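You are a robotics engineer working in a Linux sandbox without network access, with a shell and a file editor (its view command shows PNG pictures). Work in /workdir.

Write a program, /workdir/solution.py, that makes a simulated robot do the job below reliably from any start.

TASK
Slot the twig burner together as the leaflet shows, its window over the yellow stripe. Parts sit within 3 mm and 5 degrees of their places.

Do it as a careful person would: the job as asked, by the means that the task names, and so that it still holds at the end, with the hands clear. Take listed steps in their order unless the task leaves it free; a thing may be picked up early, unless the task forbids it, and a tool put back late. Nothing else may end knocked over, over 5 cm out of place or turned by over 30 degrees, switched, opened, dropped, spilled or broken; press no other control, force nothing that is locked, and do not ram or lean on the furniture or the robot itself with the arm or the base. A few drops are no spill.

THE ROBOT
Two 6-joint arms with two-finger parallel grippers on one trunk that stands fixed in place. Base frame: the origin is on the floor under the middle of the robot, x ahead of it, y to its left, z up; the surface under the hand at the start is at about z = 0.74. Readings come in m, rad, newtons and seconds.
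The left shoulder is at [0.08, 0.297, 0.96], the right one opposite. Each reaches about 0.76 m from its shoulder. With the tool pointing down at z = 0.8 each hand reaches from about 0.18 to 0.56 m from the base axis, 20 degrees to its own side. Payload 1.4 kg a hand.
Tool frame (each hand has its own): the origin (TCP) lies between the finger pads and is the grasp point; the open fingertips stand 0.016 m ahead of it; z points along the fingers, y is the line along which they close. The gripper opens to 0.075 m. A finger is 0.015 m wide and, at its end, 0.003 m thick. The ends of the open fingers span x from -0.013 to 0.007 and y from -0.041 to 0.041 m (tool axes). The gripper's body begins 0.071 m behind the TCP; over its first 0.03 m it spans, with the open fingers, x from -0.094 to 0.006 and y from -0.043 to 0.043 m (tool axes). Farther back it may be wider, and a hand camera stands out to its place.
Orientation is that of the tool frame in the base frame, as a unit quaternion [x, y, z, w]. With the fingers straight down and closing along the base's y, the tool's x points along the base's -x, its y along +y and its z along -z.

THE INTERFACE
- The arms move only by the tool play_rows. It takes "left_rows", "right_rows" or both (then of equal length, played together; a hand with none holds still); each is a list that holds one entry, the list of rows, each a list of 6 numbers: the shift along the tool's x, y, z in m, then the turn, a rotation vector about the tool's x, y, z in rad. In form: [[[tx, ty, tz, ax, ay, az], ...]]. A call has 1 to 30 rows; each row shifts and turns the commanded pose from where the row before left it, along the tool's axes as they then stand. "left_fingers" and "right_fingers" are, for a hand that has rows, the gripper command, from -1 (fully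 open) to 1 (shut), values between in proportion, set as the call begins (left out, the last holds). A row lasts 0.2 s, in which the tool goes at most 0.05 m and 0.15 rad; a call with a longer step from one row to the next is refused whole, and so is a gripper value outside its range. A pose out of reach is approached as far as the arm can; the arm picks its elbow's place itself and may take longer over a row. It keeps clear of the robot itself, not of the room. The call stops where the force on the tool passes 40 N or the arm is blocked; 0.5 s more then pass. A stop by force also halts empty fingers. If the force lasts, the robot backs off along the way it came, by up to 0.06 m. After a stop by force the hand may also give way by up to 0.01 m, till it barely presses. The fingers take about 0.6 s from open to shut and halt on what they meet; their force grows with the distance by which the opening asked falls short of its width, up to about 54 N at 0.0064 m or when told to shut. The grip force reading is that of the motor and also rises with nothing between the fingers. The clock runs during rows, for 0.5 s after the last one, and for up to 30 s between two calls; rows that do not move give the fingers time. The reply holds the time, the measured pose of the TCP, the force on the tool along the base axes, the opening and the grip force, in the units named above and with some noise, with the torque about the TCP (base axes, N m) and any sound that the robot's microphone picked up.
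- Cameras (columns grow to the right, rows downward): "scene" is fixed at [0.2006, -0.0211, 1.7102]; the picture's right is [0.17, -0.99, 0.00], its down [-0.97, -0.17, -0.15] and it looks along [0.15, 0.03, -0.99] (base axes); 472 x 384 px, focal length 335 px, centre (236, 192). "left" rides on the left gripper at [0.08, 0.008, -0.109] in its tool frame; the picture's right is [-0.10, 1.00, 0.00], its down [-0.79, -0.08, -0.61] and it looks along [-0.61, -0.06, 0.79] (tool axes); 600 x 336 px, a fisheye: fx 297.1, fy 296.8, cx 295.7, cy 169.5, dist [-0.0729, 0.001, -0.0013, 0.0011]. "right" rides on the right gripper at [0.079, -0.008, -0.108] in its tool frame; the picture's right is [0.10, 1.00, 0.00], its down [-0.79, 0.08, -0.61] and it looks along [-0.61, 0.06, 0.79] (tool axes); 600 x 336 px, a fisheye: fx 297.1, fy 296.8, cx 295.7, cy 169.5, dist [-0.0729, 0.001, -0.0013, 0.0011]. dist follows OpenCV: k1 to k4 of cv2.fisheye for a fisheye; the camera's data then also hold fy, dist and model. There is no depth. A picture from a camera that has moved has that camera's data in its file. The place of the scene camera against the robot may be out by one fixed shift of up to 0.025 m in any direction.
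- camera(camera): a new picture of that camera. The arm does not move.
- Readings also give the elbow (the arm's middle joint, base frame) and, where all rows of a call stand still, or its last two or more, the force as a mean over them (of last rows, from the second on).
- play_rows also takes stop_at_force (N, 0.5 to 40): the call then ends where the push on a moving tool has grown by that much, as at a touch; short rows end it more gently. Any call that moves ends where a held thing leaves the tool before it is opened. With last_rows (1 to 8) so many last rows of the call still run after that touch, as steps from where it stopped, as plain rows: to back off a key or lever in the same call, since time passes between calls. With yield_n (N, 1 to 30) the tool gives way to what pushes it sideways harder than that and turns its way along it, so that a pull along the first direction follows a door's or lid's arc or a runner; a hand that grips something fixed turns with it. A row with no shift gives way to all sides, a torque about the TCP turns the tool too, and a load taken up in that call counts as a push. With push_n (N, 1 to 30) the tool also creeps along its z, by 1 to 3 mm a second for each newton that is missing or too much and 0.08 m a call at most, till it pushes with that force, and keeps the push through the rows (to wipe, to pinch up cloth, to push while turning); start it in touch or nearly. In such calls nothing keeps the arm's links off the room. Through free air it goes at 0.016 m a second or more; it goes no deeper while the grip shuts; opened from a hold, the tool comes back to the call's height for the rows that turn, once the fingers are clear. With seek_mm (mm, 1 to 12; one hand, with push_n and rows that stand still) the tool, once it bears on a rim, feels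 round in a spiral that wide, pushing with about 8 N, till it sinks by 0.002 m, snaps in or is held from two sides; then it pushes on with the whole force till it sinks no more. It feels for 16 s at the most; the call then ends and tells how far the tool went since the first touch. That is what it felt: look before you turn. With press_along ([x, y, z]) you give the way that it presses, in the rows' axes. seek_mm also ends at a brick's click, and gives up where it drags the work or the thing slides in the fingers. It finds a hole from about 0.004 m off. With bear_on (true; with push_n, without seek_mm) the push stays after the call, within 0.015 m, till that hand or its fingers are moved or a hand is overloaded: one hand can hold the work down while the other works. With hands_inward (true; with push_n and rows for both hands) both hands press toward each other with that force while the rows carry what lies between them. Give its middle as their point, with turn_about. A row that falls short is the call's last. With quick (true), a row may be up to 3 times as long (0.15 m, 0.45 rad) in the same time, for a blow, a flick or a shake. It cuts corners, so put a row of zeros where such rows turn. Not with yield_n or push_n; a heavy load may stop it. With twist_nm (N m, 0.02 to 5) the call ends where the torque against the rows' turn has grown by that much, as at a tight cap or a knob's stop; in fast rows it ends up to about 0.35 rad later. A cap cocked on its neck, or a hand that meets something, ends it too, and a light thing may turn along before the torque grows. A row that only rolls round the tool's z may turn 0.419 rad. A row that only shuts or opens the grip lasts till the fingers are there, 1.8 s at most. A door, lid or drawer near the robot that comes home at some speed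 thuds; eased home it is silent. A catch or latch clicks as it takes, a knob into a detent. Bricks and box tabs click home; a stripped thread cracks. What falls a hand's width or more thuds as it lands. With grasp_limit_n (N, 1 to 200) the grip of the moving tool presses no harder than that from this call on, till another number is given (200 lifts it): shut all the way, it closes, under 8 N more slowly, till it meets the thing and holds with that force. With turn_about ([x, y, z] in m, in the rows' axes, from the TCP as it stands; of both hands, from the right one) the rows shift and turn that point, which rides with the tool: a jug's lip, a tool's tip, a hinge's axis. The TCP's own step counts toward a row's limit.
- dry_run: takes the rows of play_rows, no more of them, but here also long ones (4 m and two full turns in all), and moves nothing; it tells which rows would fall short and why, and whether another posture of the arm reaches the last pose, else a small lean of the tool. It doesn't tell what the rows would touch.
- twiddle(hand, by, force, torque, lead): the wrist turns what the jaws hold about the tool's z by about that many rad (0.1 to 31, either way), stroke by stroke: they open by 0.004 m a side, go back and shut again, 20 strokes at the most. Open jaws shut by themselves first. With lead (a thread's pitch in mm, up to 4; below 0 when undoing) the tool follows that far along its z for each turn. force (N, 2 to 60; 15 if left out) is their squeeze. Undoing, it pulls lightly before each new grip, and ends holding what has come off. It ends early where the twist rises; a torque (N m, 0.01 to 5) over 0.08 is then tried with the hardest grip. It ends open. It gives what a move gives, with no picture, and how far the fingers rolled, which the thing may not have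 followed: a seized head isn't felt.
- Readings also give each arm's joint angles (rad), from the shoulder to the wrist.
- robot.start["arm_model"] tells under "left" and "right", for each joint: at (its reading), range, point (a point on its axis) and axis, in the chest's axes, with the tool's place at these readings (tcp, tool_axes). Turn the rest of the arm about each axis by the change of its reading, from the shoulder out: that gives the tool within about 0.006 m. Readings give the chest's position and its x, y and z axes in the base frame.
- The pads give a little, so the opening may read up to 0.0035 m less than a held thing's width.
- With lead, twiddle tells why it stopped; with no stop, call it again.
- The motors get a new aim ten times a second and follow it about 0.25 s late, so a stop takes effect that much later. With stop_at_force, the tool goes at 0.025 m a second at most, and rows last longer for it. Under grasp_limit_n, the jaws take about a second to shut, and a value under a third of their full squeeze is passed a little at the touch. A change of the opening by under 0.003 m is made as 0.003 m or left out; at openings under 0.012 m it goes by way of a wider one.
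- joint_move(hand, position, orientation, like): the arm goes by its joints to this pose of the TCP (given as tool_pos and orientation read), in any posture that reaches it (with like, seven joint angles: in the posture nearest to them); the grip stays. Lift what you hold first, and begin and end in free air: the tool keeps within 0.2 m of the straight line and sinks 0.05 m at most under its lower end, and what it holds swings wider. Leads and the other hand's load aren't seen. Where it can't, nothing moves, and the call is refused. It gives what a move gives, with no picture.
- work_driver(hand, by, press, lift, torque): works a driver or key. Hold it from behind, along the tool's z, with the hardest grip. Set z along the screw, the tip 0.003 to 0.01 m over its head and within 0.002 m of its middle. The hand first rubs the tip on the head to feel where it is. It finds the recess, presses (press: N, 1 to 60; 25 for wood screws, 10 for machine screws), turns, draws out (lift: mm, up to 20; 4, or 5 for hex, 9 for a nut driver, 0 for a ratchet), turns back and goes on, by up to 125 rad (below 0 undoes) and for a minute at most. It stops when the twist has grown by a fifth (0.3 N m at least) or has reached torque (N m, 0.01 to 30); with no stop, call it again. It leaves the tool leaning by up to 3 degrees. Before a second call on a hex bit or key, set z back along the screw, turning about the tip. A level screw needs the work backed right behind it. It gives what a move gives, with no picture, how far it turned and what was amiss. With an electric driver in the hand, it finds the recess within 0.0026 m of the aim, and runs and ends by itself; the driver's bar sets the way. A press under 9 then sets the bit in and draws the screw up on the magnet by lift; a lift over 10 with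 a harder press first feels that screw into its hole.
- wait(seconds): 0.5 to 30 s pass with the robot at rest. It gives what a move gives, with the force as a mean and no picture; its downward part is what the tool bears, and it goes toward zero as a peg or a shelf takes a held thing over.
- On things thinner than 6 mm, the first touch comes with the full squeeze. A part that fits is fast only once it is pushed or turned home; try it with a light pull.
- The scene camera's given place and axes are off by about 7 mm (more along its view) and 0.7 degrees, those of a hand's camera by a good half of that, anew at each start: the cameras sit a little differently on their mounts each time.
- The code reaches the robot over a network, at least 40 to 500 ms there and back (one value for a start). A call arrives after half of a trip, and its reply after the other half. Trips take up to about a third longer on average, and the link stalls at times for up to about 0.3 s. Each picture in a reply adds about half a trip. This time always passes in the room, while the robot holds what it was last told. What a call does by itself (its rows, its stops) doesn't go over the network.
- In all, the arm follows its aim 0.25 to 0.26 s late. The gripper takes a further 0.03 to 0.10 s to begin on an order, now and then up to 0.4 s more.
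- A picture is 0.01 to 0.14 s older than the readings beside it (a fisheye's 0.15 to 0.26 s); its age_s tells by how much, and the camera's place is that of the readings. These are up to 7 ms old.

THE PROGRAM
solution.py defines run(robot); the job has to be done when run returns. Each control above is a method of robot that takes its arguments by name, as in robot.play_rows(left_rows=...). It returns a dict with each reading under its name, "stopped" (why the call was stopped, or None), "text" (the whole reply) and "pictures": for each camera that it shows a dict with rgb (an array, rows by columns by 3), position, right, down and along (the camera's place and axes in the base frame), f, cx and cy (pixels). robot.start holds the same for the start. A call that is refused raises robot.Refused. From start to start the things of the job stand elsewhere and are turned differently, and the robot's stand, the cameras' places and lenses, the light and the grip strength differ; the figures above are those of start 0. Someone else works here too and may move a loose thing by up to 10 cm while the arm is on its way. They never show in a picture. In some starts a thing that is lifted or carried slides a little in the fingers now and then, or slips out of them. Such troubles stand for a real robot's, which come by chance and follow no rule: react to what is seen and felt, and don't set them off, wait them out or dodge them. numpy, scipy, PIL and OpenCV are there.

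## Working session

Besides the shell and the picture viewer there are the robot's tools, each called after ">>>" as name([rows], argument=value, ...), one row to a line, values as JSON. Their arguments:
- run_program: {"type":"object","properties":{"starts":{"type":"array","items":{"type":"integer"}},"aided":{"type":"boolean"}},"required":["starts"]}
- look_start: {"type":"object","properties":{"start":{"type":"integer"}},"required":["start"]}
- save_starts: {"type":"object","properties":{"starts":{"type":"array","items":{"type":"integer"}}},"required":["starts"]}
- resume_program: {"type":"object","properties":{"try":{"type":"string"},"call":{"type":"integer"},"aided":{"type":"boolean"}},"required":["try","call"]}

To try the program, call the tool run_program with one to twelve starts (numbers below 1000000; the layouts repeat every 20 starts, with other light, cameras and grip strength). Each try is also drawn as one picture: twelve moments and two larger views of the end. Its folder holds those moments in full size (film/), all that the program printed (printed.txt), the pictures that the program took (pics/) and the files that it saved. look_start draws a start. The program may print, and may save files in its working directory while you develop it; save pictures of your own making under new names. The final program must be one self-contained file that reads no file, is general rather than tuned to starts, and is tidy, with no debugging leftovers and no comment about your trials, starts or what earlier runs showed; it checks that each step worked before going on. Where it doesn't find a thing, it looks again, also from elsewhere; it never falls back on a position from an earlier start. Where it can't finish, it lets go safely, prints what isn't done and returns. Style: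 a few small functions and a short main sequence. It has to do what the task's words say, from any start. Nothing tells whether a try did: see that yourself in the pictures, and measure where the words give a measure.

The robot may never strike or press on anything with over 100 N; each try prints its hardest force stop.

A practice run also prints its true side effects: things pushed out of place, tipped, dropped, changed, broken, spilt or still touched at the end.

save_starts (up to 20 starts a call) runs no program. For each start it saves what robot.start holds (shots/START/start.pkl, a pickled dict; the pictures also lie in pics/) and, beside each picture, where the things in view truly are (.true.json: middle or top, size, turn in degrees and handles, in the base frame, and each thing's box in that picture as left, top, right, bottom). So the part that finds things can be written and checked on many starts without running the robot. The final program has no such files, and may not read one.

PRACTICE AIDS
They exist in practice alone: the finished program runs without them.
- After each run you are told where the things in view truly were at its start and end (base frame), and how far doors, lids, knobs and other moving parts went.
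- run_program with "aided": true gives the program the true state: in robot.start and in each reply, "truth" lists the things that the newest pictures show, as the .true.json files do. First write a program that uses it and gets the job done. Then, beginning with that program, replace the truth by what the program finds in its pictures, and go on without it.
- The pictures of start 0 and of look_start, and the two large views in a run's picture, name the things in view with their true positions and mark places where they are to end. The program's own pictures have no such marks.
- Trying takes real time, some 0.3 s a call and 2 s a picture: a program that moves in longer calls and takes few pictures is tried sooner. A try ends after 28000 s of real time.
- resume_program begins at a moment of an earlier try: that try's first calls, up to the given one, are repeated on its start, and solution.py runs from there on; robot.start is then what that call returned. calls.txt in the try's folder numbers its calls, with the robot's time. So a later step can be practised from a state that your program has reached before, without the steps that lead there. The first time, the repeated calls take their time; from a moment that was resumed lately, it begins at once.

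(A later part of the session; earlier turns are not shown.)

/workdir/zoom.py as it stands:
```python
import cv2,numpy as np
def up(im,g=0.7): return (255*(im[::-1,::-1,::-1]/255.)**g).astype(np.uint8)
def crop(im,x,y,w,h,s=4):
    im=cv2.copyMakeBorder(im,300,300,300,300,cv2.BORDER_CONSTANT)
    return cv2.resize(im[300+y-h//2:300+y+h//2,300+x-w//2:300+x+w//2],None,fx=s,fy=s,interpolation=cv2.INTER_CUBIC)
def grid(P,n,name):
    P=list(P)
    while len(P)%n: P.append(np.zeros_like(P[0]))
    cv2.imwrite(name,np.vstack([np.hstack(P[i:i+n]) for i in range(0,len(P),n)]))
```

>>> run_program(starts=[183,184,185,186,187,188,189,190,191,192,193,194])

```text
start 183: the program ran to its end; ended at 824 s after 600 calls; force stops 0; side effects: none; picture: runs/054_start183/film.png
truly, at the start (base frame, m): side plate middle [0.521, 0.197, 0.808], turned 0.0 degrees; side plate middle [0.521, 0.161, 0.808], turned 0.0 degrees; plain plate middle [0.521, 0.125, 0.801], turned 0.0 degrees; window plate middle [0.521, 0.089, 0.801], turned 0.0 degrees; fire grate middle [0.336, -0.241, 0.752], turned 147.0 degrees; firebrick liner middle [0.602, -0.165, 0.803], turned -94.0 degrees; firebrick liner middle [0.598, -0.217, 0.803], turned -94.0 degrees; flue top middle [0.466, -0.236, 0.75], turned -94.0 degrees; lower pot bar middle [0.338, 0.102, 0.762], turned -13.0 degrees; upper pot bar middle [0.329, 0.063, 0.762], turned -13.0 degrees; burner foot plate middle [0.475, -0.025, 0.746], turned -90.0 degrees; bar comb middle [0.333, 0.082, 0.749], turned -103.0 degrees; liner comb middle [0.6, -0.191, 0.752], turned -94.0 degrees
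truly, at the end (base frame, m): side plate middle [0.476, -0.073, 0.807], turned 1.0 degrees; side plate middle [0.476, 0.023, 0.807], turned 1.0 degrees; plain plate middle [0.524, -0.025, 0.807], turned 90.0 degrees; window plate middle [0.427, -0.026, 0.807], turned -90.0 degrees; fire grate middle [0.475, -0.024, 0.756], turned 90.0 degrees; firebrick liner middle [0.475, 0.011, 0.801], turned -90.0 degrees; firebrick liner middle [0.475, -0.061, 0.801], turned -90.0 degrees; flue top middle [0.475, -0.026, 0.872], turned -90.0 degrees; lower pot bar middle [0.476, -0.026, 0.885], turned 0.0 degrees; upper pot bar middle [0.475, -0.026, 0.885], turned 91.0 degrees; blanket middle [0.519, -0.527, 0.763], its own corners [[0.383, -0.524, 0.741], [0.489, -0.572, 0.741], [0.587, -0.48, 0.745], [0.546, -0.612, 0.741]], 21% lying open; bar comb middle [0.331, 0.075, 0.749], turned -103.0 degrees; plate comb middle [0.518, 0.144, 0.756], turned -88.0 degrees; liner comb middle [0.6, -0.193, 0.752], turned -94.0 degrees
calls 600 pics 161 cpu 91

start 184: the program ran to its end; ended at 919 s after 540 calls; force stops 0; side effects: none; picture: runs/054_start184/film.png
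truly, at the start (base frame, m): side plate middle [0.446, 0.247, 0.808], turned 0.0 degrees; side plate middle [0.446, 0.211, 0.808], turned 0.0 degrees; plain plate middle [0.446, 0.175, 0.801], turned 0.0 degrees; window plate middle [0.445, 0.139, 0.801], turned 0.0 degrees; fire grate middle [0.416, -0.315, 0.752], turned -107.0 degrees; firebrick liner middle [0.424, -0.113, 0.803], turned -70.0 degrees; firebrick liner middle [0.442, -0.161, 0.803], turned -70.0 degrees; flue top middle [0.267, -0.144, 0.75], turned 152.0 degrees; lower pot bar middle [0.298, 0.229, 0.762], turned 2.0 degrees; upper pot bar middle [0.299, 0.189, 0.762], turned 2.0 degrees; liner comb middle [0.433, -0.137, 0.752], turned -70.0 degrees; burner foot plate middle [0.375, 0.025, 0.746], turned -90.0 degrees; leaflet middle [0.646, -0.033, 0.873], turned -96.0 degrees; bar comb middle [0.299, 0.209, 0.749], turned -88.0 degrees; plate comb middle [0.446, 0.193, 0.756], turned -90.0 degrees; blanket middle [0.419, -0.477, 0.763], its own corners [[0.283, -0.474, 0.741], [0.389, -0.522, 0.741], [0.488, -0.43, 0.745], [0.446, -0.562, 0.741]], 21% lying open
truly, at the end (base frame, m): side plate middle [0.375, -0.023, 0.807], turned 0.0 degrees; side plate middle [0.375, 0.073, 0.807], turned 0.0 degrees; plain plate middle [0.423, 0.025, 0.807], turned -90.0 degrees; window plate middle [0.327, 0.025, 0.807], turned -90.0 degrees; fire grate middle [0.376, 0.026, 0.756], turned -90.0 degrees; firebrick liner middle [0.375, 0.061, 0.801], turned -90.0 degrees; flue top middle [0.375, 0.025, 0.872], turned 90.0 degrees; lower pot bar middle [0.375, 0.025, 0.885], turned 0.0 degrees; upper pot bar middle [0.376, 0.025, 0.885], turned -90.0 degrees; blanket middle [0.419, -0.477,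 0.763], its own corners [[0.283, -0.474, 0.741], [0.389, -0.522, 0.741], [0.488, -0.43, 0.745], [0.446, -0.562, 0.741]], 21% lying open; bar comb middle [0.298, 0.21, 0.749], turned -89.0 degrees; plate comb middle [0.445, 0.193, 0.756], turned -90.0 degrees; liner comb middle [0.433, -0.137, 0.752], turned -70.0 degrees
calls 540 pics 158 cpu 140

start 185: the program ran to its end; ended at 811 s after 545 calls; force stops 0; side effects: none; picture: runs/054_start185/film.png
truly, at the start (base frame, m): side plate middle [0.487, 0.309, 0.808], turned 5.0 degrees; side plate middle [0.49, 0.274, 0.808], turned 5.0 degrees; plain plate middle [0.493, 0.238, 0.801], turned 5.0 degrees; window plate middle [0.496, 0.202, 0.801], turned 5.0 degrees; fire grate middle [0.277, 0.113, 0.752], turned 158.0 degrees; firebrick liner middle [0.52, -0.057, 0.803], turned -104.0 degrees; firebrick liner middle [0.508, -0.108, 0.803], turned -104.0 degrees; flue top middle [0.308, -0.103, 0.75], turned -5.0 degrees; lower pot bar middle [0.35, 0.268, 0.762], turned 0.0 degrees; upper pot bar middle [0.35, 0.228, 0.762], turned 0.0 degrees; bar comb middle [0.35, 0.248, 0.749], turned -90.0 degrees; burner foot plate middle [0.425, 0.075, 0.746], turned -90.0 degrees; plate comb middle [0.492, 0.256, 0.756], turned -85.0 degrees; liner comb middle [0.514, -0.082, 0.752], turned -104.0 degrees; leaflet middle [0.695, 0.074, 0.873], turned -87.0 degrees
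truly, at the end (base frame, m): side plate middle [0.425, 0.027, 0.807], turned 0.0 degrees; side plate middle [0.426, 0.123, 0.807], turned 0.0 degrees; plain plate middle [0.473, 0.075, 0.807], turned -90.0 degrees; window plate middle [0.377, 0.075, 0.807], turned -90.0 degrees; fire grate middle [0.426, 0.075, 0.756], turned -90.0 degrees; firebrick liner middle [0.425, 0.111, 0.801], turned -90.0 degrees; flue top middle [0.425, 0.075, 0.872], turned 90.0 degrees; lower pot bar middle [0.425, 0.075, 0.884], turned 0.0 degrees; upper pot bar middle [0.424, 0.075, 0.884], turned -90.0 degrees; bar comb middle [0.35, 0.249, 0.749], turned -90.0 degrees; blanket middle [0.469, -0.427, 0.763], its own corners [[0.333, -0.424, 0.741], [0.439, -0.472, 0.741], [0.537, -0.38, 0.745], [0.496, -0.512, 0.741]], 21% lying open; plate comb middle [0.491, 0.256, 0.756], turned -85.0 degrees; burner foot plate middle [0.425, 0.075, 0.746], turned -90.0 degrees
calls 545 pics 150 cpu 105

start 186: the program ran to its end; ended at 815 s after 576 calls; force stops 0; side effects: none; picture: runs/054_start186/film.png
truly, at the start (base frame, m): side plate middle [0.526, 0.248, 0.808], turned 11.0 degrees; side plate middle [0.533, 0.213, 0.808], turned 11.0 degrees; plain plate middle [0.539, 0.177, 0.801], turned 11.0 degrees; window plate middle [0.546, 0.142, 0.801], turned 11.0 degrees; fire grate middle [0.364, -0.321, 0.752], turned -9.0 degrees; firebrick liner middle [0.546, -0.1, 0.803], turned -75.0 degrees; firebrick liner middle [0.559, -0.151, 0.803], turned -75.0 degrees; flue top middle [0.491, -0.276, 0.75], turned 171.0 degrees; lower pot bar middle [0.319, 0.203, 0.762], turned -22.0 degrees; upper pot bar middle [0.304, 0.166, 0.762], turned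 -22.0 degrees; blanket middle [0.469, -0.477, 0.763], its own corners [[0.333, -0.474, 0.741], [0.439, -0.522, 0.741], [0.537, -0.43, 0.745], [0.496, -0.562, 0.741]], 21% lying open; bar comb middle [0.312, 0.184, 0.749], turned -112.0 degrees
truly, at the end (base frame, m): side plate middle [0.426, -0.023, 0.807], turned 0.0 degrees; side plate middle [0.426, 0.073, 0.807], turned 0.0 degrees; plain plate middle [0.473, 0.025, 0.807], turned -90.0 degrees; window plate middle [0.378, 0.025, 0.807], turned -90.0 degrees; fire grate middle [0.425, 0.025, 0.756], turned -90.0 degrees; firebrick liner middle [0.425, 0.061, 0.801], turned -90.0 degrees; flue top middle [0.426, 0.025, 0.872], turned 90.0 degrees; lower pot bar middle [0.426, 0.025, 0.885], turned 0.0 degrees; upper pot bar middle [0.426, 0.025, 0.885], turned -90.0 degrees; blanket middle [0.469, -0.477, 0.763], its own corners [[0.333, -0.474, 0.741], [0.439, -0.522, 0.741], [0.537, -0.43, 0.745], [0.496, -0.562, 0.741]], 21% lying open; bar comb middle [0.312, 0.184, 0.749], turned -112.0 degrees; plate comb middle [0.536, 0.196, 0.756], turned -79.0 degrees
calls 576 pics 156 cpu 98

start 187: the program ran to its end; ended at 797 s after 585 calls; force stops 0; side effects: none; picture: runs/054_start187/film.png
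truly, at the start (base frame, m): side plate middle [0.561, 0.246, 0.808], turned 6.0 degrees; side plate middle [0.565, 0.21, 0.808], turned 6.0 degrees; plain plate middle [0.569, 0.174, 0.801], turned 6.0 degrees; window plate middle [0.573, 0.138, 0.801], turned 6.0 degrees; fire grate middle [0.397, -0.112, 0.752], turned 178.0 degrees; firebrick liner middle [0.567, -0.186, 0.803], turned -99.0 degrees; firebrick liner middle [0.559, -0.238, 0.803], turned -99.0 degrees; flue top middle [0.415, -0.283, 0.75], turned 178.0 degrees; lower pot bar middle [0.408, 0.186, 0.762], turned 0.0 degrees; upper pot bar middle [0.408, 0.146, 0.762], turned 0.0 degrees; bar comb middle [0.408, 0.166, 0.749], turned -90.0 degrees; burner foot plate middle [0.475, 0.025, 0.746], turned -90.0 degrees; liner comb middle [0.563, -0.212, 0.752], turned -99.0 degrees; plate comb middle [0.567, 0.192, 0.756], turned -84.0 degrees
truly, at the end (base frame, m): side plate middle [0.475, -0.023, 0.807], turned 0.0 degrees; side plate middle [0.475, 0.073, 0.807], turned 0.0 degrees; plain plate middle [0.523, 0.025, 0.807], turned -90.0 degrees; window plate middle [0.427, 0.025, 0.807], turned -90.0 degrees; fire grate middle [0.475, 0.025, 0.756], turned 90.0 degrees; firebrick liner middle [0.476, 0.061, 0.801], turned -90.0 degrees; firebrick liner middle [0.474, -0.011, 0.801], turned -90.0 degrees; flue top middle [0.475, 0.024, 0.872], turned 90.0 degrees; lower pot bar middle [0.475, 0.024, 0.884], turned 0.0 degrees; upper pot bar middle [0.474, 0.024, 0.884], turned 90.0 degrees; blanket middle [0.519, -0.477, 0.763], its own corners [[0.383, -0.474, 0.741], [0.489, -0.522, 0.741], [0.588, -0.43, 0.745], [0.546, -0.562, 0.741]], 21% lying open; bar comb middle [0.407, 0.161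, 0.749], turned -90.0 degrees; plate comb middle [0.566, 0.193, 0.756], turned -84.0 degrees; liner comb middle [0.562, -0.213, 0.752], turned -99.0 degrees
calls 585 pics 160 cpu 93

start 188: the program ran to its end; ended at 759 s after 509 calls; force stops 0; side effects: none; picture: runs/054_start188/film.png
truly, at the start (base frame, m): side plate middle [0.474, 0.302, 0.808], turned 12.0 degrees; side plate middle [0.482, 0.266, 0.808], turned 12.0 degrees; plain plate middle [0.489, 0.231, 0.801], turned 12.0 degrees; window plate middle [0.497, 0.196, 0.801], turned 12.0 degrees; fire grate middle [0.278, -0.065, 0.752], turned 5.0 degrees; firebrick liner middle [0.544, -0.094, 0.803], turned -83.0 degrees; firebrick liner middle [0.551, -0.146, 0.803], turned -83.0 degrees; flue top middle [0.329, -0.221, 0.75], turned -23.0 degrees; lower pot bar middle [0.326, 0.312, 0.762], turned 0.0 degrees; upper pot bar middle [0.326, 0.272, 0.762], turned 0.0 degrees; bar comb middle [0.326, 0.292, 0.749], turned -90.0 degrees; plate comb middle [0.485, 0.249, 0.756], turned -78.0 degrees; burner foot plate middle [0.425, 0.075, 0.746], turned -90.0 degrees; liner comb middle [0.547, -0.12, 0.752], turned -83.0 degrees
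truly, at the end (base frame, m): side plate middle [0.425, 0.027, 0.807], turned 0.0 degrees; side plate middle [0.425, 0.123, 0.807], turned 0.0 degrees; plain plate middle [0.473, 0.075, 0.807], turned -90.0 degrees; window plate middle [0.377, 0.075, 0.807], turned -90.0 degrees; fire grate middle [0.425, 0.075, 0.756], turned 90.0 degrees; firebrick liner middle [0.426, 0.111, 0.801], turned -90.0 degrees; flue top middle [0.425, 0.074, 0.872], turned -90.0 degrees; lower pot bar middle [0.425, 0.074, 0.885], turned 0.0 degrees; upper pot bar middle [0.425, 0.075, 0.885], turned -90.0 degrees; bar comb middle [0.326, 0.29, 0.749], turned -90.0 degrees; blanket middle [0.469, -0.427, 0.763], its own corners [[0.333, -0.424, 0.741], [0.439, -0.472, 0.741], [0.538, -0.38, 0.745], [0.496, -0.512, 0.741]], 21% lying open; plate comb middle [0.485, 0.249, 0.756], turned -78.0 degrees; burner foot plate middle [0.425, 0.075, 0.746], turned -90.0 degrees
calls 509 pics 152 cpu 98

start 189: the program ran to its end; ended at 879 s after 554 calls; force stops 0; side effects: none; picture: runs/054_start189/film.png
truly, at the start (base frame, m): side plate middle [0.503, 0.245, 0.808], turned 8.0 degrees; side plate middle [0.508, 0.21, 0.808], turned 8.0 degrees; plain plate middle [0.513, 0.174, 0.801], turned 8.0 degrees; window plate middle [0.518, 0.138, 0.801], turned 8.0 degrees; fire grate middle [0.383, -0.124, 0.752], turned -12.0 degrees; firebrick liner middle [0.503, -0.158, 0.803], turned -102.0 degrees; firebrick liner middle [0.492, -0.209, 0.803], turned -102.0 degrees; flue top middle [0.339, -0.282, 0.75], turned 8.0 degrees; lower pot bar middle [0.289, 0.2, 0.762], turned -8.0 degrees; upper pot bar middle [0.284, 0.16, 0.762], turned -8.0 degrees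; burner foot plate middle [0.425, 0.025, 0.746], turned -90.0 degrees; liner comb middle [0.497, -0.184, 0.752], turned -102.0 degrees; bar comb middle [0.286, 0.18, 0.749], turned -98.0 degrees; plate comb middle [0.511, 0.192, 0.756], turned -82.0 degrees; leaflet middle [0.704, 0.064, 0.873], turned -90.0 degrees
truly, at the end (base frame, m): side plate middle [0.426, -0.023, 0.807], turned 0.0 degrees; side plate middle [0.426, 0.073, 0.807], turned 0.0 degrees; plain plate middle [0.473, 0.024, 0.807], turned -90.0 degrees; window plate middle [0.378, 0.025, 0.807], turned -90.0 degrees; fire grate middle [0.425, 0.025, 0.756], turned 90.0 degrees; firebrick liner middle [0.425, 0.062, 0.801], turned -90.0 degrees; flue top middle [0.425, 0.024, 0.872], turned 90.0 degrees; lower pot bar middle [0.425, 0.024, 0.885], turned 0.0 degrees; upper pot bar middle [0.425, 0.024, 0.885], turned -90.0 degrees; blanket middle [0.469, -0.477, 0.763], its own corners [[0.333, -0.474, 0.741], [0.439, -0.522, 0.741], [0.538, -0.43, 0.745], [0.496, -0.562, 0.741]], 21% lying open; bar comb middle [0.286, 0.181, 0.749], turned -97.0 degrees; plate comb middle [0.511, 0.193, 0.756], turned -82.0 degrees; liner comb middle [0.496, -0.186, 0.752], turned -102.0 degrees
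calls 554 pics 157 cpu 92

start 190: the program ran to its end; ended at 736 s after 401 calls; force stops 0; side effects: none; picture: runs/054_start190/film.png
truly, at the start (base frame, m): side plate middle [0.525, 0.3, 0.808], turned 2.0 degrees; side plate middle [0.527, 0.264, 0.808], turned 2.0 degrees; plain plate middle [0.528, 0.228, 0.801], turned 2.0 degrees; window plate middle [0.53, 0.192, 0.801], turned 2.0 degrees; fire grate middle [0.596, -0.19, 0.752], turned -113.0 degrees; firebrick liner middle [0.609, -0.053, 0.803], turned -88.0 degrees; firebrick liner middle [0.611, -0.105, 0.803], turned -88.0 degrees; flue top middle [0.43, -0.228, 0.75], turned 116.0 degrees; lower pot bar middle [0.332, 0.232, 0.762], turned -4.0 degrees; upper pot bar middle [0.329, 0.192, 0.762], turned -4.0 degrees; blanket middle [0.519, -0.427, 0.763], its own corners [[0.383, -0.424, 0.741], [0.489, -0.472, 0.741], [0.588, -0.38, 0.745], [0.546, -0.512, 0.741]], 21% lying open; bar comb middle [0.331, 0.212, 0.749], turned -94.0 degrees; plate comb middle [0.527, 0.246, 0.756], turned -88.0 degrees; burner foot plate middle [0.475, 0.075, 0.746], turned -90.0 degrees
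truly, at the end (base frame, m): side plate middle [0.476, 0.027, 0.807], turned 0.0 degrees; side plate middle [0.474, 0.123, 0.807], turned 0.0 degrees; plain plate middle [0.523, 0.075, 0.807], turned -89.0 degrees; window plate middle [0.53, 0.192, 0.801], turned 2.0 degrees; fire grate middle [0.475, 0.076, 0.756], turned -90.0 degrees; firebrick liner middle [0.476, 0.112, 0.801], turned -90.0 degrees; firebrick liner middle [0.475, 0.039, 0.801], turned -90.0 degrees; flue top middle [0.43, -0.228, 0.75], turned 116.0 degrees; lower pot bar middle [0.332, 0.232, 0.762], turned -4.0 degrees; upper pot bar middle [0.329, 0.192, 0.762], turned -4.0 degrees; bar comb middle [0.331, 0.212, 0.749], turned -94.0 degrees; blanket middle [0.519, -0.427, 0.763], its own corners [[0.383, -0.424, 0.741], [0.489, -0.472, 0.741], [0.588, -0.38, 0.745], [0.546, -0.512, 0.741]], 21% lying open; plate comb middle [0.528, 0.246, 0.756], turned -88.0 degrees
Setback: no hand reaches both the plain plate and its place.
Setback: no hand reaches both the plain plate and its place.
Setback: no hand reaches both the plain plate and its place.
Setback: no hand reaches both the plain plate and its place.
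Not done: the plain plate is not in its place.
Not done: the window plate is not in its place.
Not done: the flue top is not in its place.
Not done: the lower pot bar is not in its place.
Not done: the upper pot bar is not in its place.
calls 401 pics 120 cpu 126

start 191: the program ran to its end; ended at 1008 s after 672 calls; force stops 0; side effects: none; picture: runs/054_start191/film.png
truly, at the start (base frame, m): side plate middle [0.495, 0.295, 0.808], turned 6.0 degrees; side plate middle [0.499, 0.259, 0.808], turned 6.0 degrees; plain plate middle [0.503, 0.224, 0.801], turned 6.0 degrees; window plate middle [0.507, 0.188, 0.801], turned 6.0 degrees; fire grate middle [0.492, -0.234, 0.752], turned -169.0 degrees; firebrick liner middle [0.525, -0.043, 0.803], turned -93.0 degrees; firebrick liner middle [0.522, -0.095, 0.803], turned -93.0 degrees; flue top middle [0.306, -0.119, 0.75], turned -114.0 degrees; lower pot bar middle [0.297, 0.277, 0.762], turned 17.0 degrees; upper pot bar middle [0.309, 0.238, 0.762], turned 17.0 degrees; blanket middle [0.469, -0.427, 0.763], its own corners [[0.333, -0.424, 0.741], [0.439, -0.472, 0.741], [0.538, -0.38, 0.745], [0.496, -0.512, 0.741]], 21% lying open; bar comb middle [0.303, 0.258, 0.749], turned -73.0 degrees; plate comb middle [0.501, 0.242, 0.756], turned -84.0 degrees
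truly, at the end (base frame, m): side plate middle [0.425, 0.027, 0.807], turned 0.0 degrees; side plate middle [0.425, 0.123, 0.807], turned 0.0 degrees; plain plate middle [0.473, 0.075, 0.807], turned -90.0 degrees; window plate middle [0.377, 0.075, 0.807], turned -90.0 degrees; fire grate middle [0.425, 0.076, 0.756], turned 90.0 degrees; firebrick liner middle [0.425, 0.111, 0.801], turned -90.0 degrees; flue top middle [0.424, 0.076, 0.872], turned -90.0 degrees; lower pot bar middle [0.424, 0.076, 0.884], turned 0.0 degrees; upper pot bar middle [0.424, 0.076, 0.884], turned -90.0 degrees; bar comb middle [0.303, 0.258, 0.749], turned -73.0 degrees; blanket middle [0.469, -0.427, 0.763], its own corners [[0.333, -0.424, 0.741], [0.439, -0.472, 0.741], [0.538, -0.38, 0.745], [0.496, -0.512, 0.741]], 21% lying open; plate comb middle [0.501, 0.242, 0.756], turned -84.0 degrees; burner foot plate middle [0.425, 0.075, 0.746], turned -90.0 degrees
calls 672 pics 170 cpu 99

start 192: the program ran to its end; ended at 938 s after 550 calls; force stops 0; side effects: none; picture: runs/054_start192/film.png
truly, at the start (base frame, m): side plate middle [0.483, 0.3, 0.808], turned 9.0 degrees; side plate middle [0.489, 0.264, 0.808], turned 9.0 degrees; plain plate middle [0.494, 0.229, 0.801], turned 9.0 degrees; window plate middle [0.5, 0.193, 0.801], turned 9.0 degrees; fire grate middle [0.278, 0.105, 0.752], turned 82.0 degrees; firebrick liner middle [0.526, -0.069, 0.803], turned -94.0 degrees; firebrick liner middle [0.523, -0.12, 0.803], turned -94.0 degrees; flue top middle [0.37, -0.114, 0.75], turned -115.0 degrees; lower pot bar middle [0.318, 0.233, 0.762], turned -7.0 degrees; upper pot bar middle [0.313, 0.193, 0.762], turned -7.0 degrees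; bar comb middle [0.315, 0.213, 0.749], turned -97.0 degrees; burner foot plate middle [0.425, 0.075, 0.746], turned -90.0 degrees; plate comb middle [0.491, 0.247, 0.756], turned -81.0 degrees; liner comb middle [0.524, -0.095, 0.752], turned -94.0 degrees; leaflet middle [0.69, 0.058, 0.873], turned -90.0 degrees
truly, at the end (base frame, m): side plate middle [0.426, 0.027, 0.807], turned 0.0 degrees; side plate middle [0.426, 0.123, 0.807], turned 0.0 degrees; plain plate middle [0.474, 0.075, 0.807], turned -90.0 degrees; window plate middle [0.377, 0.075, 0.807], turned -90.0 degrees; fire grate middle [0.426, 0.076, 0.756], turned -90.0 degrees; firebrick liner middle [0.426, 0.112, 0.801], turned -90.0 degrees; flue top middle [0.425, 0.075, 0.872], turned -90.0 degrees; lower pot bar middle [0.425, 0.075, 0.884], turned 0.0 degrees; upper pot bar middle [0.425, 0.075, 0.884], turned -90.0 degrees; blanket middle [0.469, -0.427, 0.763], its own corners [[0.333, -0.424, 0.741], [0.439, -0.472, 0.741], [0.537, -0.38, 0.745], [0.496, -0.512, 0.741]], 21% lying open; bar comb middle [0.315, 0.214, 0.749], turned -97.0 degrees; plate comb middle [0.491, 0.247, 0.756], turned -81.0 degrees; liner comb middle [0.523, -0.099, 0.752], turned -93.0 degrees; burner foot plate middle [0.425, 0.075, 0.746], turned -90.0 degrees
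calls 550 pics 152 cpu 88

start 193: the program ran to its end; ended at 844 s after 533 calls; force stops 0; side effects: none; picture: runs/054_start193/film.png
truly, at the start (base frame, m): side plate middle [0.525, 0.359, 0.808], turned -2.0 degrees; side plate middle [0.523, 0.323, 0.808], turned -2.0 degrees; plain plate middle [0.522, 0.287, 0.801], turned -2.0 degrees; window plate middle [0.52, 0.251, 0.801], turned -2.0 degrees; fire grate middle [0.316, -0.121, 0.752], turned -162.0 degrees; firebrick liner middle [0.594, -0.054, 0.803], turned -88.0 degrees; firebrick liner middle [0.596, -0.106, 0.803], turned -88.0 degrees; flue top middle [0.472, -0.151, 0.75], turned 92.0 degrees; lower pot bar middle [0.362, 0.313, 0.762], turned -14.0 degrees; upper pot bar middle [0.352, 0.274, 0.762], turned -14.0 degrees; burner foot plate middle [0.475, 0.125, 0.746], turned -90.0 degrees; bar comb middle [0.357, 0.293, 0.749], turned -104.0 degrees; liner comb middle [0.595, -0.08, 0.752], turned -88.0 degrees; plate comb middle [0.522, 0.305, 0.756], turned -92.0 degrees
truly, at the end (base frame, m): side plate middle [0.475, 0.077, 0.807], turned 0.0 degrees; side plate middle [0.475, 0.173, 0.807], turned 0.0 degrees; plain plate middle [0.523, 0.125, 0.807], turned -90.0 degrees; window plate middle [0.427, 0.125, 0.807], turned -90.0 degrees; fire grate middle [0.475, 0.126, 0.756], turned -90.0 degrees; firebrick liner middle [0.475, 0.161, 0.801], turned -90.0 degrees; flue top middle [0.475, 0.125, 0.872], turned 90.0 degrees; lower pot bar middle [0.475, 0.125, 0.884], turned 0.0 degrees; upper pot bar middle [0.475, 0.125, 0.884], turned -90.0 degrees; bar comb middle [0.357, 0.292, 0.749], turned -104.0 degrees; blanket middle [0.519, -0.377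, 0.763], its own corners [[0.383, -0.374, 0.741], [0.489, -0.422, 0.741], [0.588, -0.33, 0.745], [0.546, -0.462, 0.741]], 21% lying open; plate comb middle [0.522, 0.305, 0.756], turned -92.0 degrees; burner foot plate middle [0.475, 0.125, 0.746], turned -90.0 degrees
calls 533 pics 151 cpu 90

start 194: the program ran to its end; ended at 771 s after 519 calls; force stops 0; side effects: none; picture: runs/054_start194/film.png
truly, at the start (base frame, m): side plate middle [0.429, 0.266, 0.808], turned 1.0 degrees; side plate middle [0.43, 0.23, 0.808], turned 1.0 degrees; plain plate middle [0.43, 0.194, 0.801], turned 1.0 degrees; window plate middle [0.431, 0.158, 0.801], turned 1.0 degrees; fire grate middle [0.216, -0.131, 0.752], turned 107.0 degrees; firebrick liner middle [0.513, -0.1, 0.803], turned -93.0 degrees; firebrick liner middle [0.511, -0.151, 0.803], turned -93.0 degrees; flue top middle [0.367, -0.216, 0.75], turned -134.0 degrees; lower pot bar middle [0.264, 0.222, 0.762], turned -18.0 degrees; upper pot bar middle [0.251, 0.184, 0.762], turned -18.0 degrees; burner foot plate middle [0.375, 0.025, 0.746], turned -90.0 degrees; liner comb middle [0.512, -0.126, 0.752], turned -93.0 degrees; bar comb middle [0.257, 0.203, 0.749], turned -108.0 degrees; plate comb middle [0.43, 0.212, 0.756], turned -89.0 degrees; leaflet middle [0.678, 0.037, 0.873], turned -89.0 degrees; blanket middle [0.419, -0.477, 0.763], its own corners [[0.283, -0.474, 0.741], [0.389, -0.522, 0.741], [0.487, -0.43, 0.745], [0.446, -0.562, 0.741]], 21% lying open
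truly, at the end (base frame, m): side plate middle [0.375, -0.023, 0.807], turned 0.0 degrees; side plate middle [0.374, 0.073, 0.807], turned 0.0 degrees; plain plate middle [0.423, 0.025, 0.807], turned -89.0 degrees; window plate middle [0.327, 0.025, 0.807], turned -90.0 degrees; fire grate middle [0.374, 0.026, 0.756], turned 90.0 degrees; firebrick liner middle [0.374, 0.061, 0.801], turned -90.0 degrees; firebrick liner middle [0.375, -0.011, 0.801], turned -90.0 degrees; flue top middle [0.375, 0.025, 0.872], turned -90.0 degrees; lower pot bar middle [0.374, 0.025, 0.885], turned 0.0 degrees; upper pot bar middle [0.375, 0.025, 0.885], turned -90.0 degrees; blanket middle [0.419, -0.477, 0.763], its own corners [[0.283, -0.474, 0.741], [0.389, -0.522, 0.741], [0.487, -0.43, 0.745], [0.446, -0.562, 0.741]], 21% lying open; bar comb middle [0.257, 0.202, 0.749], turned -108.0 degrees; plate comb middle [0.43, 0.213, 0.756], turned -89.0 degrees; liner comb middle [0.512, -0.127, 0.752], turned -93.0 degrees
calls 519 pics 148 cpu 86
```

```bash
cd /workdir && awk '/mark pick plain plate/{f=1} f' runs/054_start190/log.txt | grep -v '^$' | grep -v -E "^ +(lower|steer)" | cut -c1-250 | head -75
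```

```text
== mark pick plain plate call 276
  grip left (0, 60, -12, 0, 0.0, 0.4)
look 82 l | foot plate ok n38 q0.79 d0.7/0.1 | plate comb ok n39 q0.78 d0.7/0.0 | plain plate ok n96 q0.81 d0.5/0.1 
  grip left (0, 60, -12, 0, 0.0, 0.4)
look 83 l | plate comb ok n27 q0.82 d2.1/0.3 | plain plate ok n32 q0.80 d0.4/0.2 
look 84 l | plate comb ok n64 q0.83 d0.9/0.2 | plain plate ok n48 q0.75 d0.1/0.0 
look 85 l | foot plate ok n19 q0.77 d1.1/0.1 | plate comb ok n117 q0.83 d0.8/0.2 | plain plate ok n66 q0.70 d0.6/0.1 
  > gripped off [152.5  -6.6  -6.2] [  0.1  -0.1 -88. ] sd [1.8 0.5 0.4] [0.2 0.2 0.3] F [-0.2  0.1 -0.1] w 0.0026 lag [-1.1 -0.  -1.1] tcp in part [-16.3   0.3 107.1] call 289
look 86 l | plain plate ok n75 q0.68 d0.6/0.2 
  > lifted off [155.2  -4.7  35.8] [  1.1   0.2 -87.7] sd [2.8 1.  1.7] [0.2 1.2 0.3] F [ 0.3  0.7 -3.3] w 0.0026 lag [-15.    0.  -28.9] tcp in part [-16.1   0.  106.8] call 292
look 87 l | plain plate ok n75 q0.75 d0.1/0.0 
== mark fit plain plate call 295
look 88 r | foot plate ok n62 q0.74 d1.0/0.1 | plain plate ok n166 q0.71 d6.6/2.0 | right side plate ok n146 q0.59 d0.4/0.4 | left side plate ok n146 q0.75 d0.7/1.7 
look 89 l | plain plate ok n76 q0.73 d0.1/0.0 | right side plate ok n36 q0.69 d0.6/0.1 
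look 90 r | foot plate ok n60 q0.76 d0.2/0.1 | plain plate ok n94 q0.56 d1.0/0.1 | right side plate ok n118 q0.59 d0.5/0.3 | left side plate ok n124 q0.75 d0.6/2.0 
look 91 l | plain plate ok n63 q0.69 d0.0/0.0 | right side plate ok n56 q0.82 d1.2/0.1 | left side plate ok n92 q0.68 d1.2/0.1 
     side [1.6] [  0.7   0.5 -51.9]
look 92 r | foot plate ok n60 q0.75 d0.2/0.1 | plain plate ok n86 q0.52 d1.1/0.1 | right side plate ok n109 q0.56 d0.3/0.2 | left side plate ok n135 q0.72 d0.5/0.2 
look 93 l | plain plate ok n55 q0.68 d0.0/0.0 | right side plate ok n47 q0.74 d0.9/0.1 | left side plate ok n87 q0.68 d0.4/0.1 
     side [-0.2] [  0.6  -0.1 -50.3]
look 94 r | foot plate ok n60 q0.73 d0.1/0.0 | plain plate ok n88 q0.56 d0.4/0.0 | right side plate ok n111 q0.57 d0.3/0.3 | left side plate ok n123 q0.77 d0.1/1.4 
look 95 l | plain plate ok n56 q0.70 d0.0/0.0 | right side plate ok n50 q0.74 d0.6/0.1 | left side plate ok n86 q0.72 d0.6/0.1 
     side [-0.2] [  0.8   0.5 -51.3]
look 96 l 
look 97 r | foot plate ok n56 q0.74 d0.1/0.0 | plain plate ok n75 q0.65 d2.4/0.7 
  > tried off [0.6 0.4 1.9] [0.5 0.3 0.5] sd [0.8 0.7 0.7] [0.2 0.4 0.3] F [-0.6  2.2  2.9] w 0.0026 lag [-3.1  1.4 -0.5] tcp in part [-16.6   0.1 108.7] call 342
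look 98 l 
look 99 r | foot plate ok n56 q0.73 d0.0/0.0 | plain plate ok n75 q0.66 d0.6/0.3 
  > tried off [0.4 0.4 1.9] [0.6 0.5 0.5] sd [0.8 0.7 0.8] [0.2 0.4 0.3] F [-1.4  2.8  2.8] w 0.0026 lag [-3.2  1.7  3.5] tcp in part [-16.6   0.1 108.7] call 345
look 100 l 
look 101 r | foot plate ok n56 q0.72 d0.0/0.0 | plain plate ok n75 q0.66 d1.0/0.3 
  > tried off [0.6 0.5 2. ] [0.7 0.5 0.5] sd [0.8 0.7 0.9] [0.2 0.4 0.3] F [-1.3  2.3  4.2] w 0.0026 lag [-3.2  1.6  7.3] tcp in part [-16.3   0.1 108.6] call 348
look 102 r | foot plate ok n56 q0.74 d0.0/0.0 | plain plate ok n98 q0.64 d0.3/0.1 
look 103 l | plain plate ok n22 q0.57 d1.9/0.3 
  > left off [ 0.7 -0.1  3.1] [0.9 0.6 0.5] sd [0.7 0.7 0.6] [0.3 0.3 0.3] F [ 1.1 -0.5 -0.9] w 0.0154 lag [-0.1 -0.9 -5.8] tcp in part [-17.5   3.1 148.5] call 353
look 104 l | foot plate ok n92 q0.69 d0.9/0.0 
  guesses [73.  59.1 38.1] 97 0.7295023181882615 [532.1  76.8 752.8   0.5   0.5  90. ]
look 105 l | foot plate ok n71 q0.63 d0.6/0.1 | plain plate NO n71 q0.58 d0.0/0.0 
look 106 l | plate comb ok n228 q0.79 d0.8/0.1 
  guesses [46.9 46.5 43.7 39.4 38.2 32.5 29.7 29.6 21.3] 103 0.46863054907368246 [517.  229.7 747.   -3.9  -1.4   2.1]
look 107 l | foot plate ok n103 q0.74 d1.1/0.1 
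  guesses [70.  68.6 64.5 63.5 63.4 63.1 62.9 62.8 62.5 62.4] 81 0.6453686143438575 [542.6  69.  748.9   1.   -4.8 -91.1]
look 108 l | foot plate ok n67 q0.65 d1.5/0.1 | plain plate NO n70 q0.58 d0.0/0.0 
look 109 l | foot plate ok n105 q0.72 d0.6/0.1 
  guesses [83.9 82.1 82.1 81.9 81.8 81.7 81.1 80.8 80.8 80.3] 64 0.7828198208201238 [516.2  68.3 757.4  73.4 -68.2 -70.2]
look 110 l | foot plate ok n72 q0.75 d0.7/0.1 | plain plate ok n51 q0.77 d7.6/2.8 
  * setback no hand reaches both the plain plate and its place
look 111 l | foot plate ok n101 q0.74 d0.5/0.2 | left side plate ok n115 q0.60 d1.8/1.4 | right side plate ok n151 q0.61 d0.6/0.6 
look 112 r | foot plate ok n98 q0.66 d2.1/0.2 | left side plate ok n143 q0.72 d3.0/0.5 | right side plate ok n169 q0.61 d0.1/0.1 
  > inspected off [ 0.3 -0.  -0.4] [-0.2  0.3  0.5] sd [0.6 0.4 0.4] [0.2 0.2 0.2] F [ 1.3 -0.3  0.7] w 0.0746 lag [ 1.8 -1.6 -0.5] tcp in part [-199.6 -438.9  251.6] call 377
  > inspected off [ 0.4  2.8 -0.4] [ 0.8 -0.5 -0.3] sd [0.6 0.8 0.4] [0.4 0.2 0.3] F [ 1.3 -0.3  0.7] w 0.0746 lag [ 1.8 -1.6 -0.5] tcp in part [-189.8 -535.9  263.3] call 377
look 113 l | foot plate NO n30 q0.40 d0.0/0.0 | left liner ok n22 q0.84 d2.2/3.6 | right liner ok n58 q0.83 d1.2/3.6 
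  liner tops [ 36.8 -36.4]
== mark pick plain plate call 379
  * setback no hand reaches both the plain plate and its place
look 114 l | foot plate ok n109 q0.59 d0.8/0.3 | left side plate ok n177 q0.57 d0.4/0.3 | right side plate ok n154 q0.60 d0.9/0.4 
look 115 r | foot plate ok n95 q0.70 d1.5/0.2 | left side plate ok n136 q0.66 d0.6/0.1 | right side plate ok n163 q0.58 d0.2/0.2 
  > inspected off [0.5 0.1 0.5] [ 0.1 -0.1  0.4] sd [0.4 0.4 0.4] [0.2 0.2 0.2] F [ 1.1 -0.7  0.8] w 0.0746 lag [ 2.5  0.5 -2.9] tcp in part [-197.4 -434.9  252. ] call 387
  > inspected off [-0.8  0.  -0.2] [-0.2  0.2 -0.2] sd [0.4 0.4 0.4] [0.2 0.2 0.2] F [ 1.1 -0.7  0.8] w 0.0746 lag [ 2.5  0.5 -2.9] tcp in part [-193.1 -534.   249. ] call 387
look 116 l | foot plate ok n55 q0.72 d0.7/0.2 | left liner ok n46 q0.79 d0.4/3.8 | right liner ok n75 q0.84 d0.4/3.5 
  liner tops [ 36.8 -36.1]
== mark pick plain plate call 389
  * setback no hand reaches both the plain plate and its place
look 117 l | foot plate ok n99 q0.76 d0.9/0.2 | left side plate ok n124 q0.53 d0.2/0.4 | right side plate ok n150 q0.61 d0.5/0.6 
look 118 r | foot plate ok n89 q0.72 d1.1/0.1 | left side plate ok n123 q0.62 d0.5/0.1 | right side plate ok n156 q0.59 d0.6/0.1 
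  > inspected off [ 0.6  0.4 -0.2] [-0.2  0.3  0.3] sd [0.7 0.4 0.4] [0.2 0.2 0.2] F [-0.3  0.3 -0.7] w 0.0746 lag [ 0.8 -0.1 -2.7] tcp in part [-200.7 -437.2  248.5] call 397
  > inspected off [-0.5  0.1  0.3] [ 0.2 -0.4 -0. ] sd [0.6 0.7 0.4] [0.4 0.2 0.4] F [-0.3  0.3 -0.7] w 0.0746 lag [ 0.8 -0.1 -2.7] tcp in part [-194.  -532.3  253.7] call 397
look 119 l | foot plate ok n43 q0.58 d0.6/0.0 | left liner ok n74 q0.83 d0.1/3.7 | right liner ok n77 q0.82 d0.2/3.5 
  liner tops [ 36.6 -36.1]
== mark pick plain plate call 399
  * setback no hand reaches both the plain plate and its place
```

```bash
cd /workdir && for d in runs/054_*; do echo "$(basename $d): $(grep -E '^  \* |> missed|^  ! ' $d/log.txt | cut -c1-60 | tr '\n' ';' | cut -c1-400)"; done
```

```text
054_start183: 
054_start184: 
054_start185: 
054_start186:   > missed off [ 1.7  3.4 22.2] [0.1 0.4 0.2] sd [0.9 0.9 1.;
054_start187:   > missed off [ 7.7  8.1 35.3] [-0.6 -1.  -0.1] sd [1.4 0.4;
054_start188: 
054_start189: 
054_start190:   * shifted flue top;  * shifted fire grate;  * setback no hand reaches both the plain plate and its pla;  * setback no hand reaches both the plain plate and its pla;  * setback no hand reaches both the plain plate and its pla;  * setback no hand reaches both the plain plate and its pla;
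054_start191:   ! 94 play_rows stopped in row 5 (right hand): the held thi;  * slip left liner [524.2 -37.1 782.3];  > missed off [11.1 -1.1 32.4] [ 0.7 -0.8 -0.6] sd [1.  0.3;  > missed off [ 1.2 -1.3 25.2] [ 0.4 -0.2 -0.6] sd [1.3 0.3;  > missed off [ 5.2 -3.4 28.4] [-0.3 -0.1 -0.3] sd [1.4 0.2;  ! 498 play_rows heard: thud stopped in row 6 (left hand): ;  * slip flue top [307.9 -68.  922.7];  > missed off [-
054_start192:   > missed off [ 9.7  1.4 35.5] [ 0.7 -0.9  0.1] sd [0.9 0.2;
054_start193: 
054_start194: 
```

```bash
cd /workdir && export OMP_NUM_THREADS=1 OPENBLAS_NUM_THREADS=1 && python3 show.py 054_start190 88 97 102 104 105 110 s=1.3; sed -n 44,60p runs/054_start190/log.txt | cut -c1-260; awk '/mark fit plain plate/{f=1} f' runs/054_start190/log.txt | grep -E "lower|steer" | sed 's/.* \(lower\|steer\)/\1/' | cut -c1-150 | tail -8
```

```text
look 14 s 
  search scene fire grate 0.32 [ 605.  -207.5  -25. ]
  search scene liner comb 0.24 [ 392.5 -442.5   40. ]

look 15 r 
  bearing right fire grate 0.67 0.56 242
| fire grate ok n278 q0.56 d0.3/0.1 
look 16 l 
  search left liner comb 0.23 [ 462.5 -477.5   -5. ]

look 17 r 
  search right liner comb 0.5 [615. -85.  -0.]

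look 18 r 
  bearing right liner comb 0.54 0.72 209
| liner comb ok n137 q0.69 d0.5/0.0 
look 19 l | foot plate ok n257 q0.76 d3.2/0.3 | fingers ok n108 q0.77 d0.0/0.0 | liner comb ok n40 q0.51 d13.4/0.6 | plate comb ok n284 q0.69 d4.4/0.3 | bar comb ok n70 q0.68 d1.0/0.0 
lower rot (0.5 -5.6 0.5) lag (5 4 18 / 2.2 -2.4 -0.5) F (-0.1 -0.2 -2.0) sg 1 1 [ -0.2   0.  -61.   -5.5] [  0.1   0.3 -59.5]
lower rot (0.6 -1.0 0.6) lag (5 5 20 / 2.2 -1.6 -0.5) F (-0.6 -2.0 -3.7) sg 1 1 [  0.   0. -66.   0.] [ -0.9   0.6 -67.5]
lower rot (0.7 -0.0 0.5) lag (5 5 13 / 2.1 -1.6 -0.4) F (-0.6 -0.3 -1.8) sg 1 1 [  0.    0.  -78.1   0. ] [  0.3   0.1 -71.1]
lower rot (0.8 -0.0 0.6) lag (4 5 12 / 2.0 -1.5 -0.5) F (0.5 0.4 -2.0) sg 1 1 [  0.    0.  -78.1   0. ] [  1.3   0.7 -77. ]
lower rot (1.0 -0.0 0.5) lag (4 4 11 / 1.7 -1.5 -0.5) F (0.5 -0.5 -1.7) sg 1 1 [  0.    0.  -88.8   0. ] [  1.1   1.  -87.9]
lower rot (0.7 0.0 0.4) lag (4 4 13 / 1.7 -1.5 -0.4) F (0.2 -1.0 -2.5) sg 1 1 [  0.    0.  -99.4   0. ] [   1.     0.4 -101.7]
lower rot (0.6 -0.0 0.4) lag (3 3 9 / 1.7 -1.5 -0.4) F (-0.7 -0.2 -0.7) sg 1 1 [   0.    0. -110.    0.] [   1.3    0.7 -106.1]
lower rot (0.6 -0.2 0.3) lag (3 3 6 / 1.7 -1.2 -0.4) F (-0.9 -0.4 0.7) sg 1 1 [   0.    0. -110.    0.] [   1.8    0.4 -106.7]
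```

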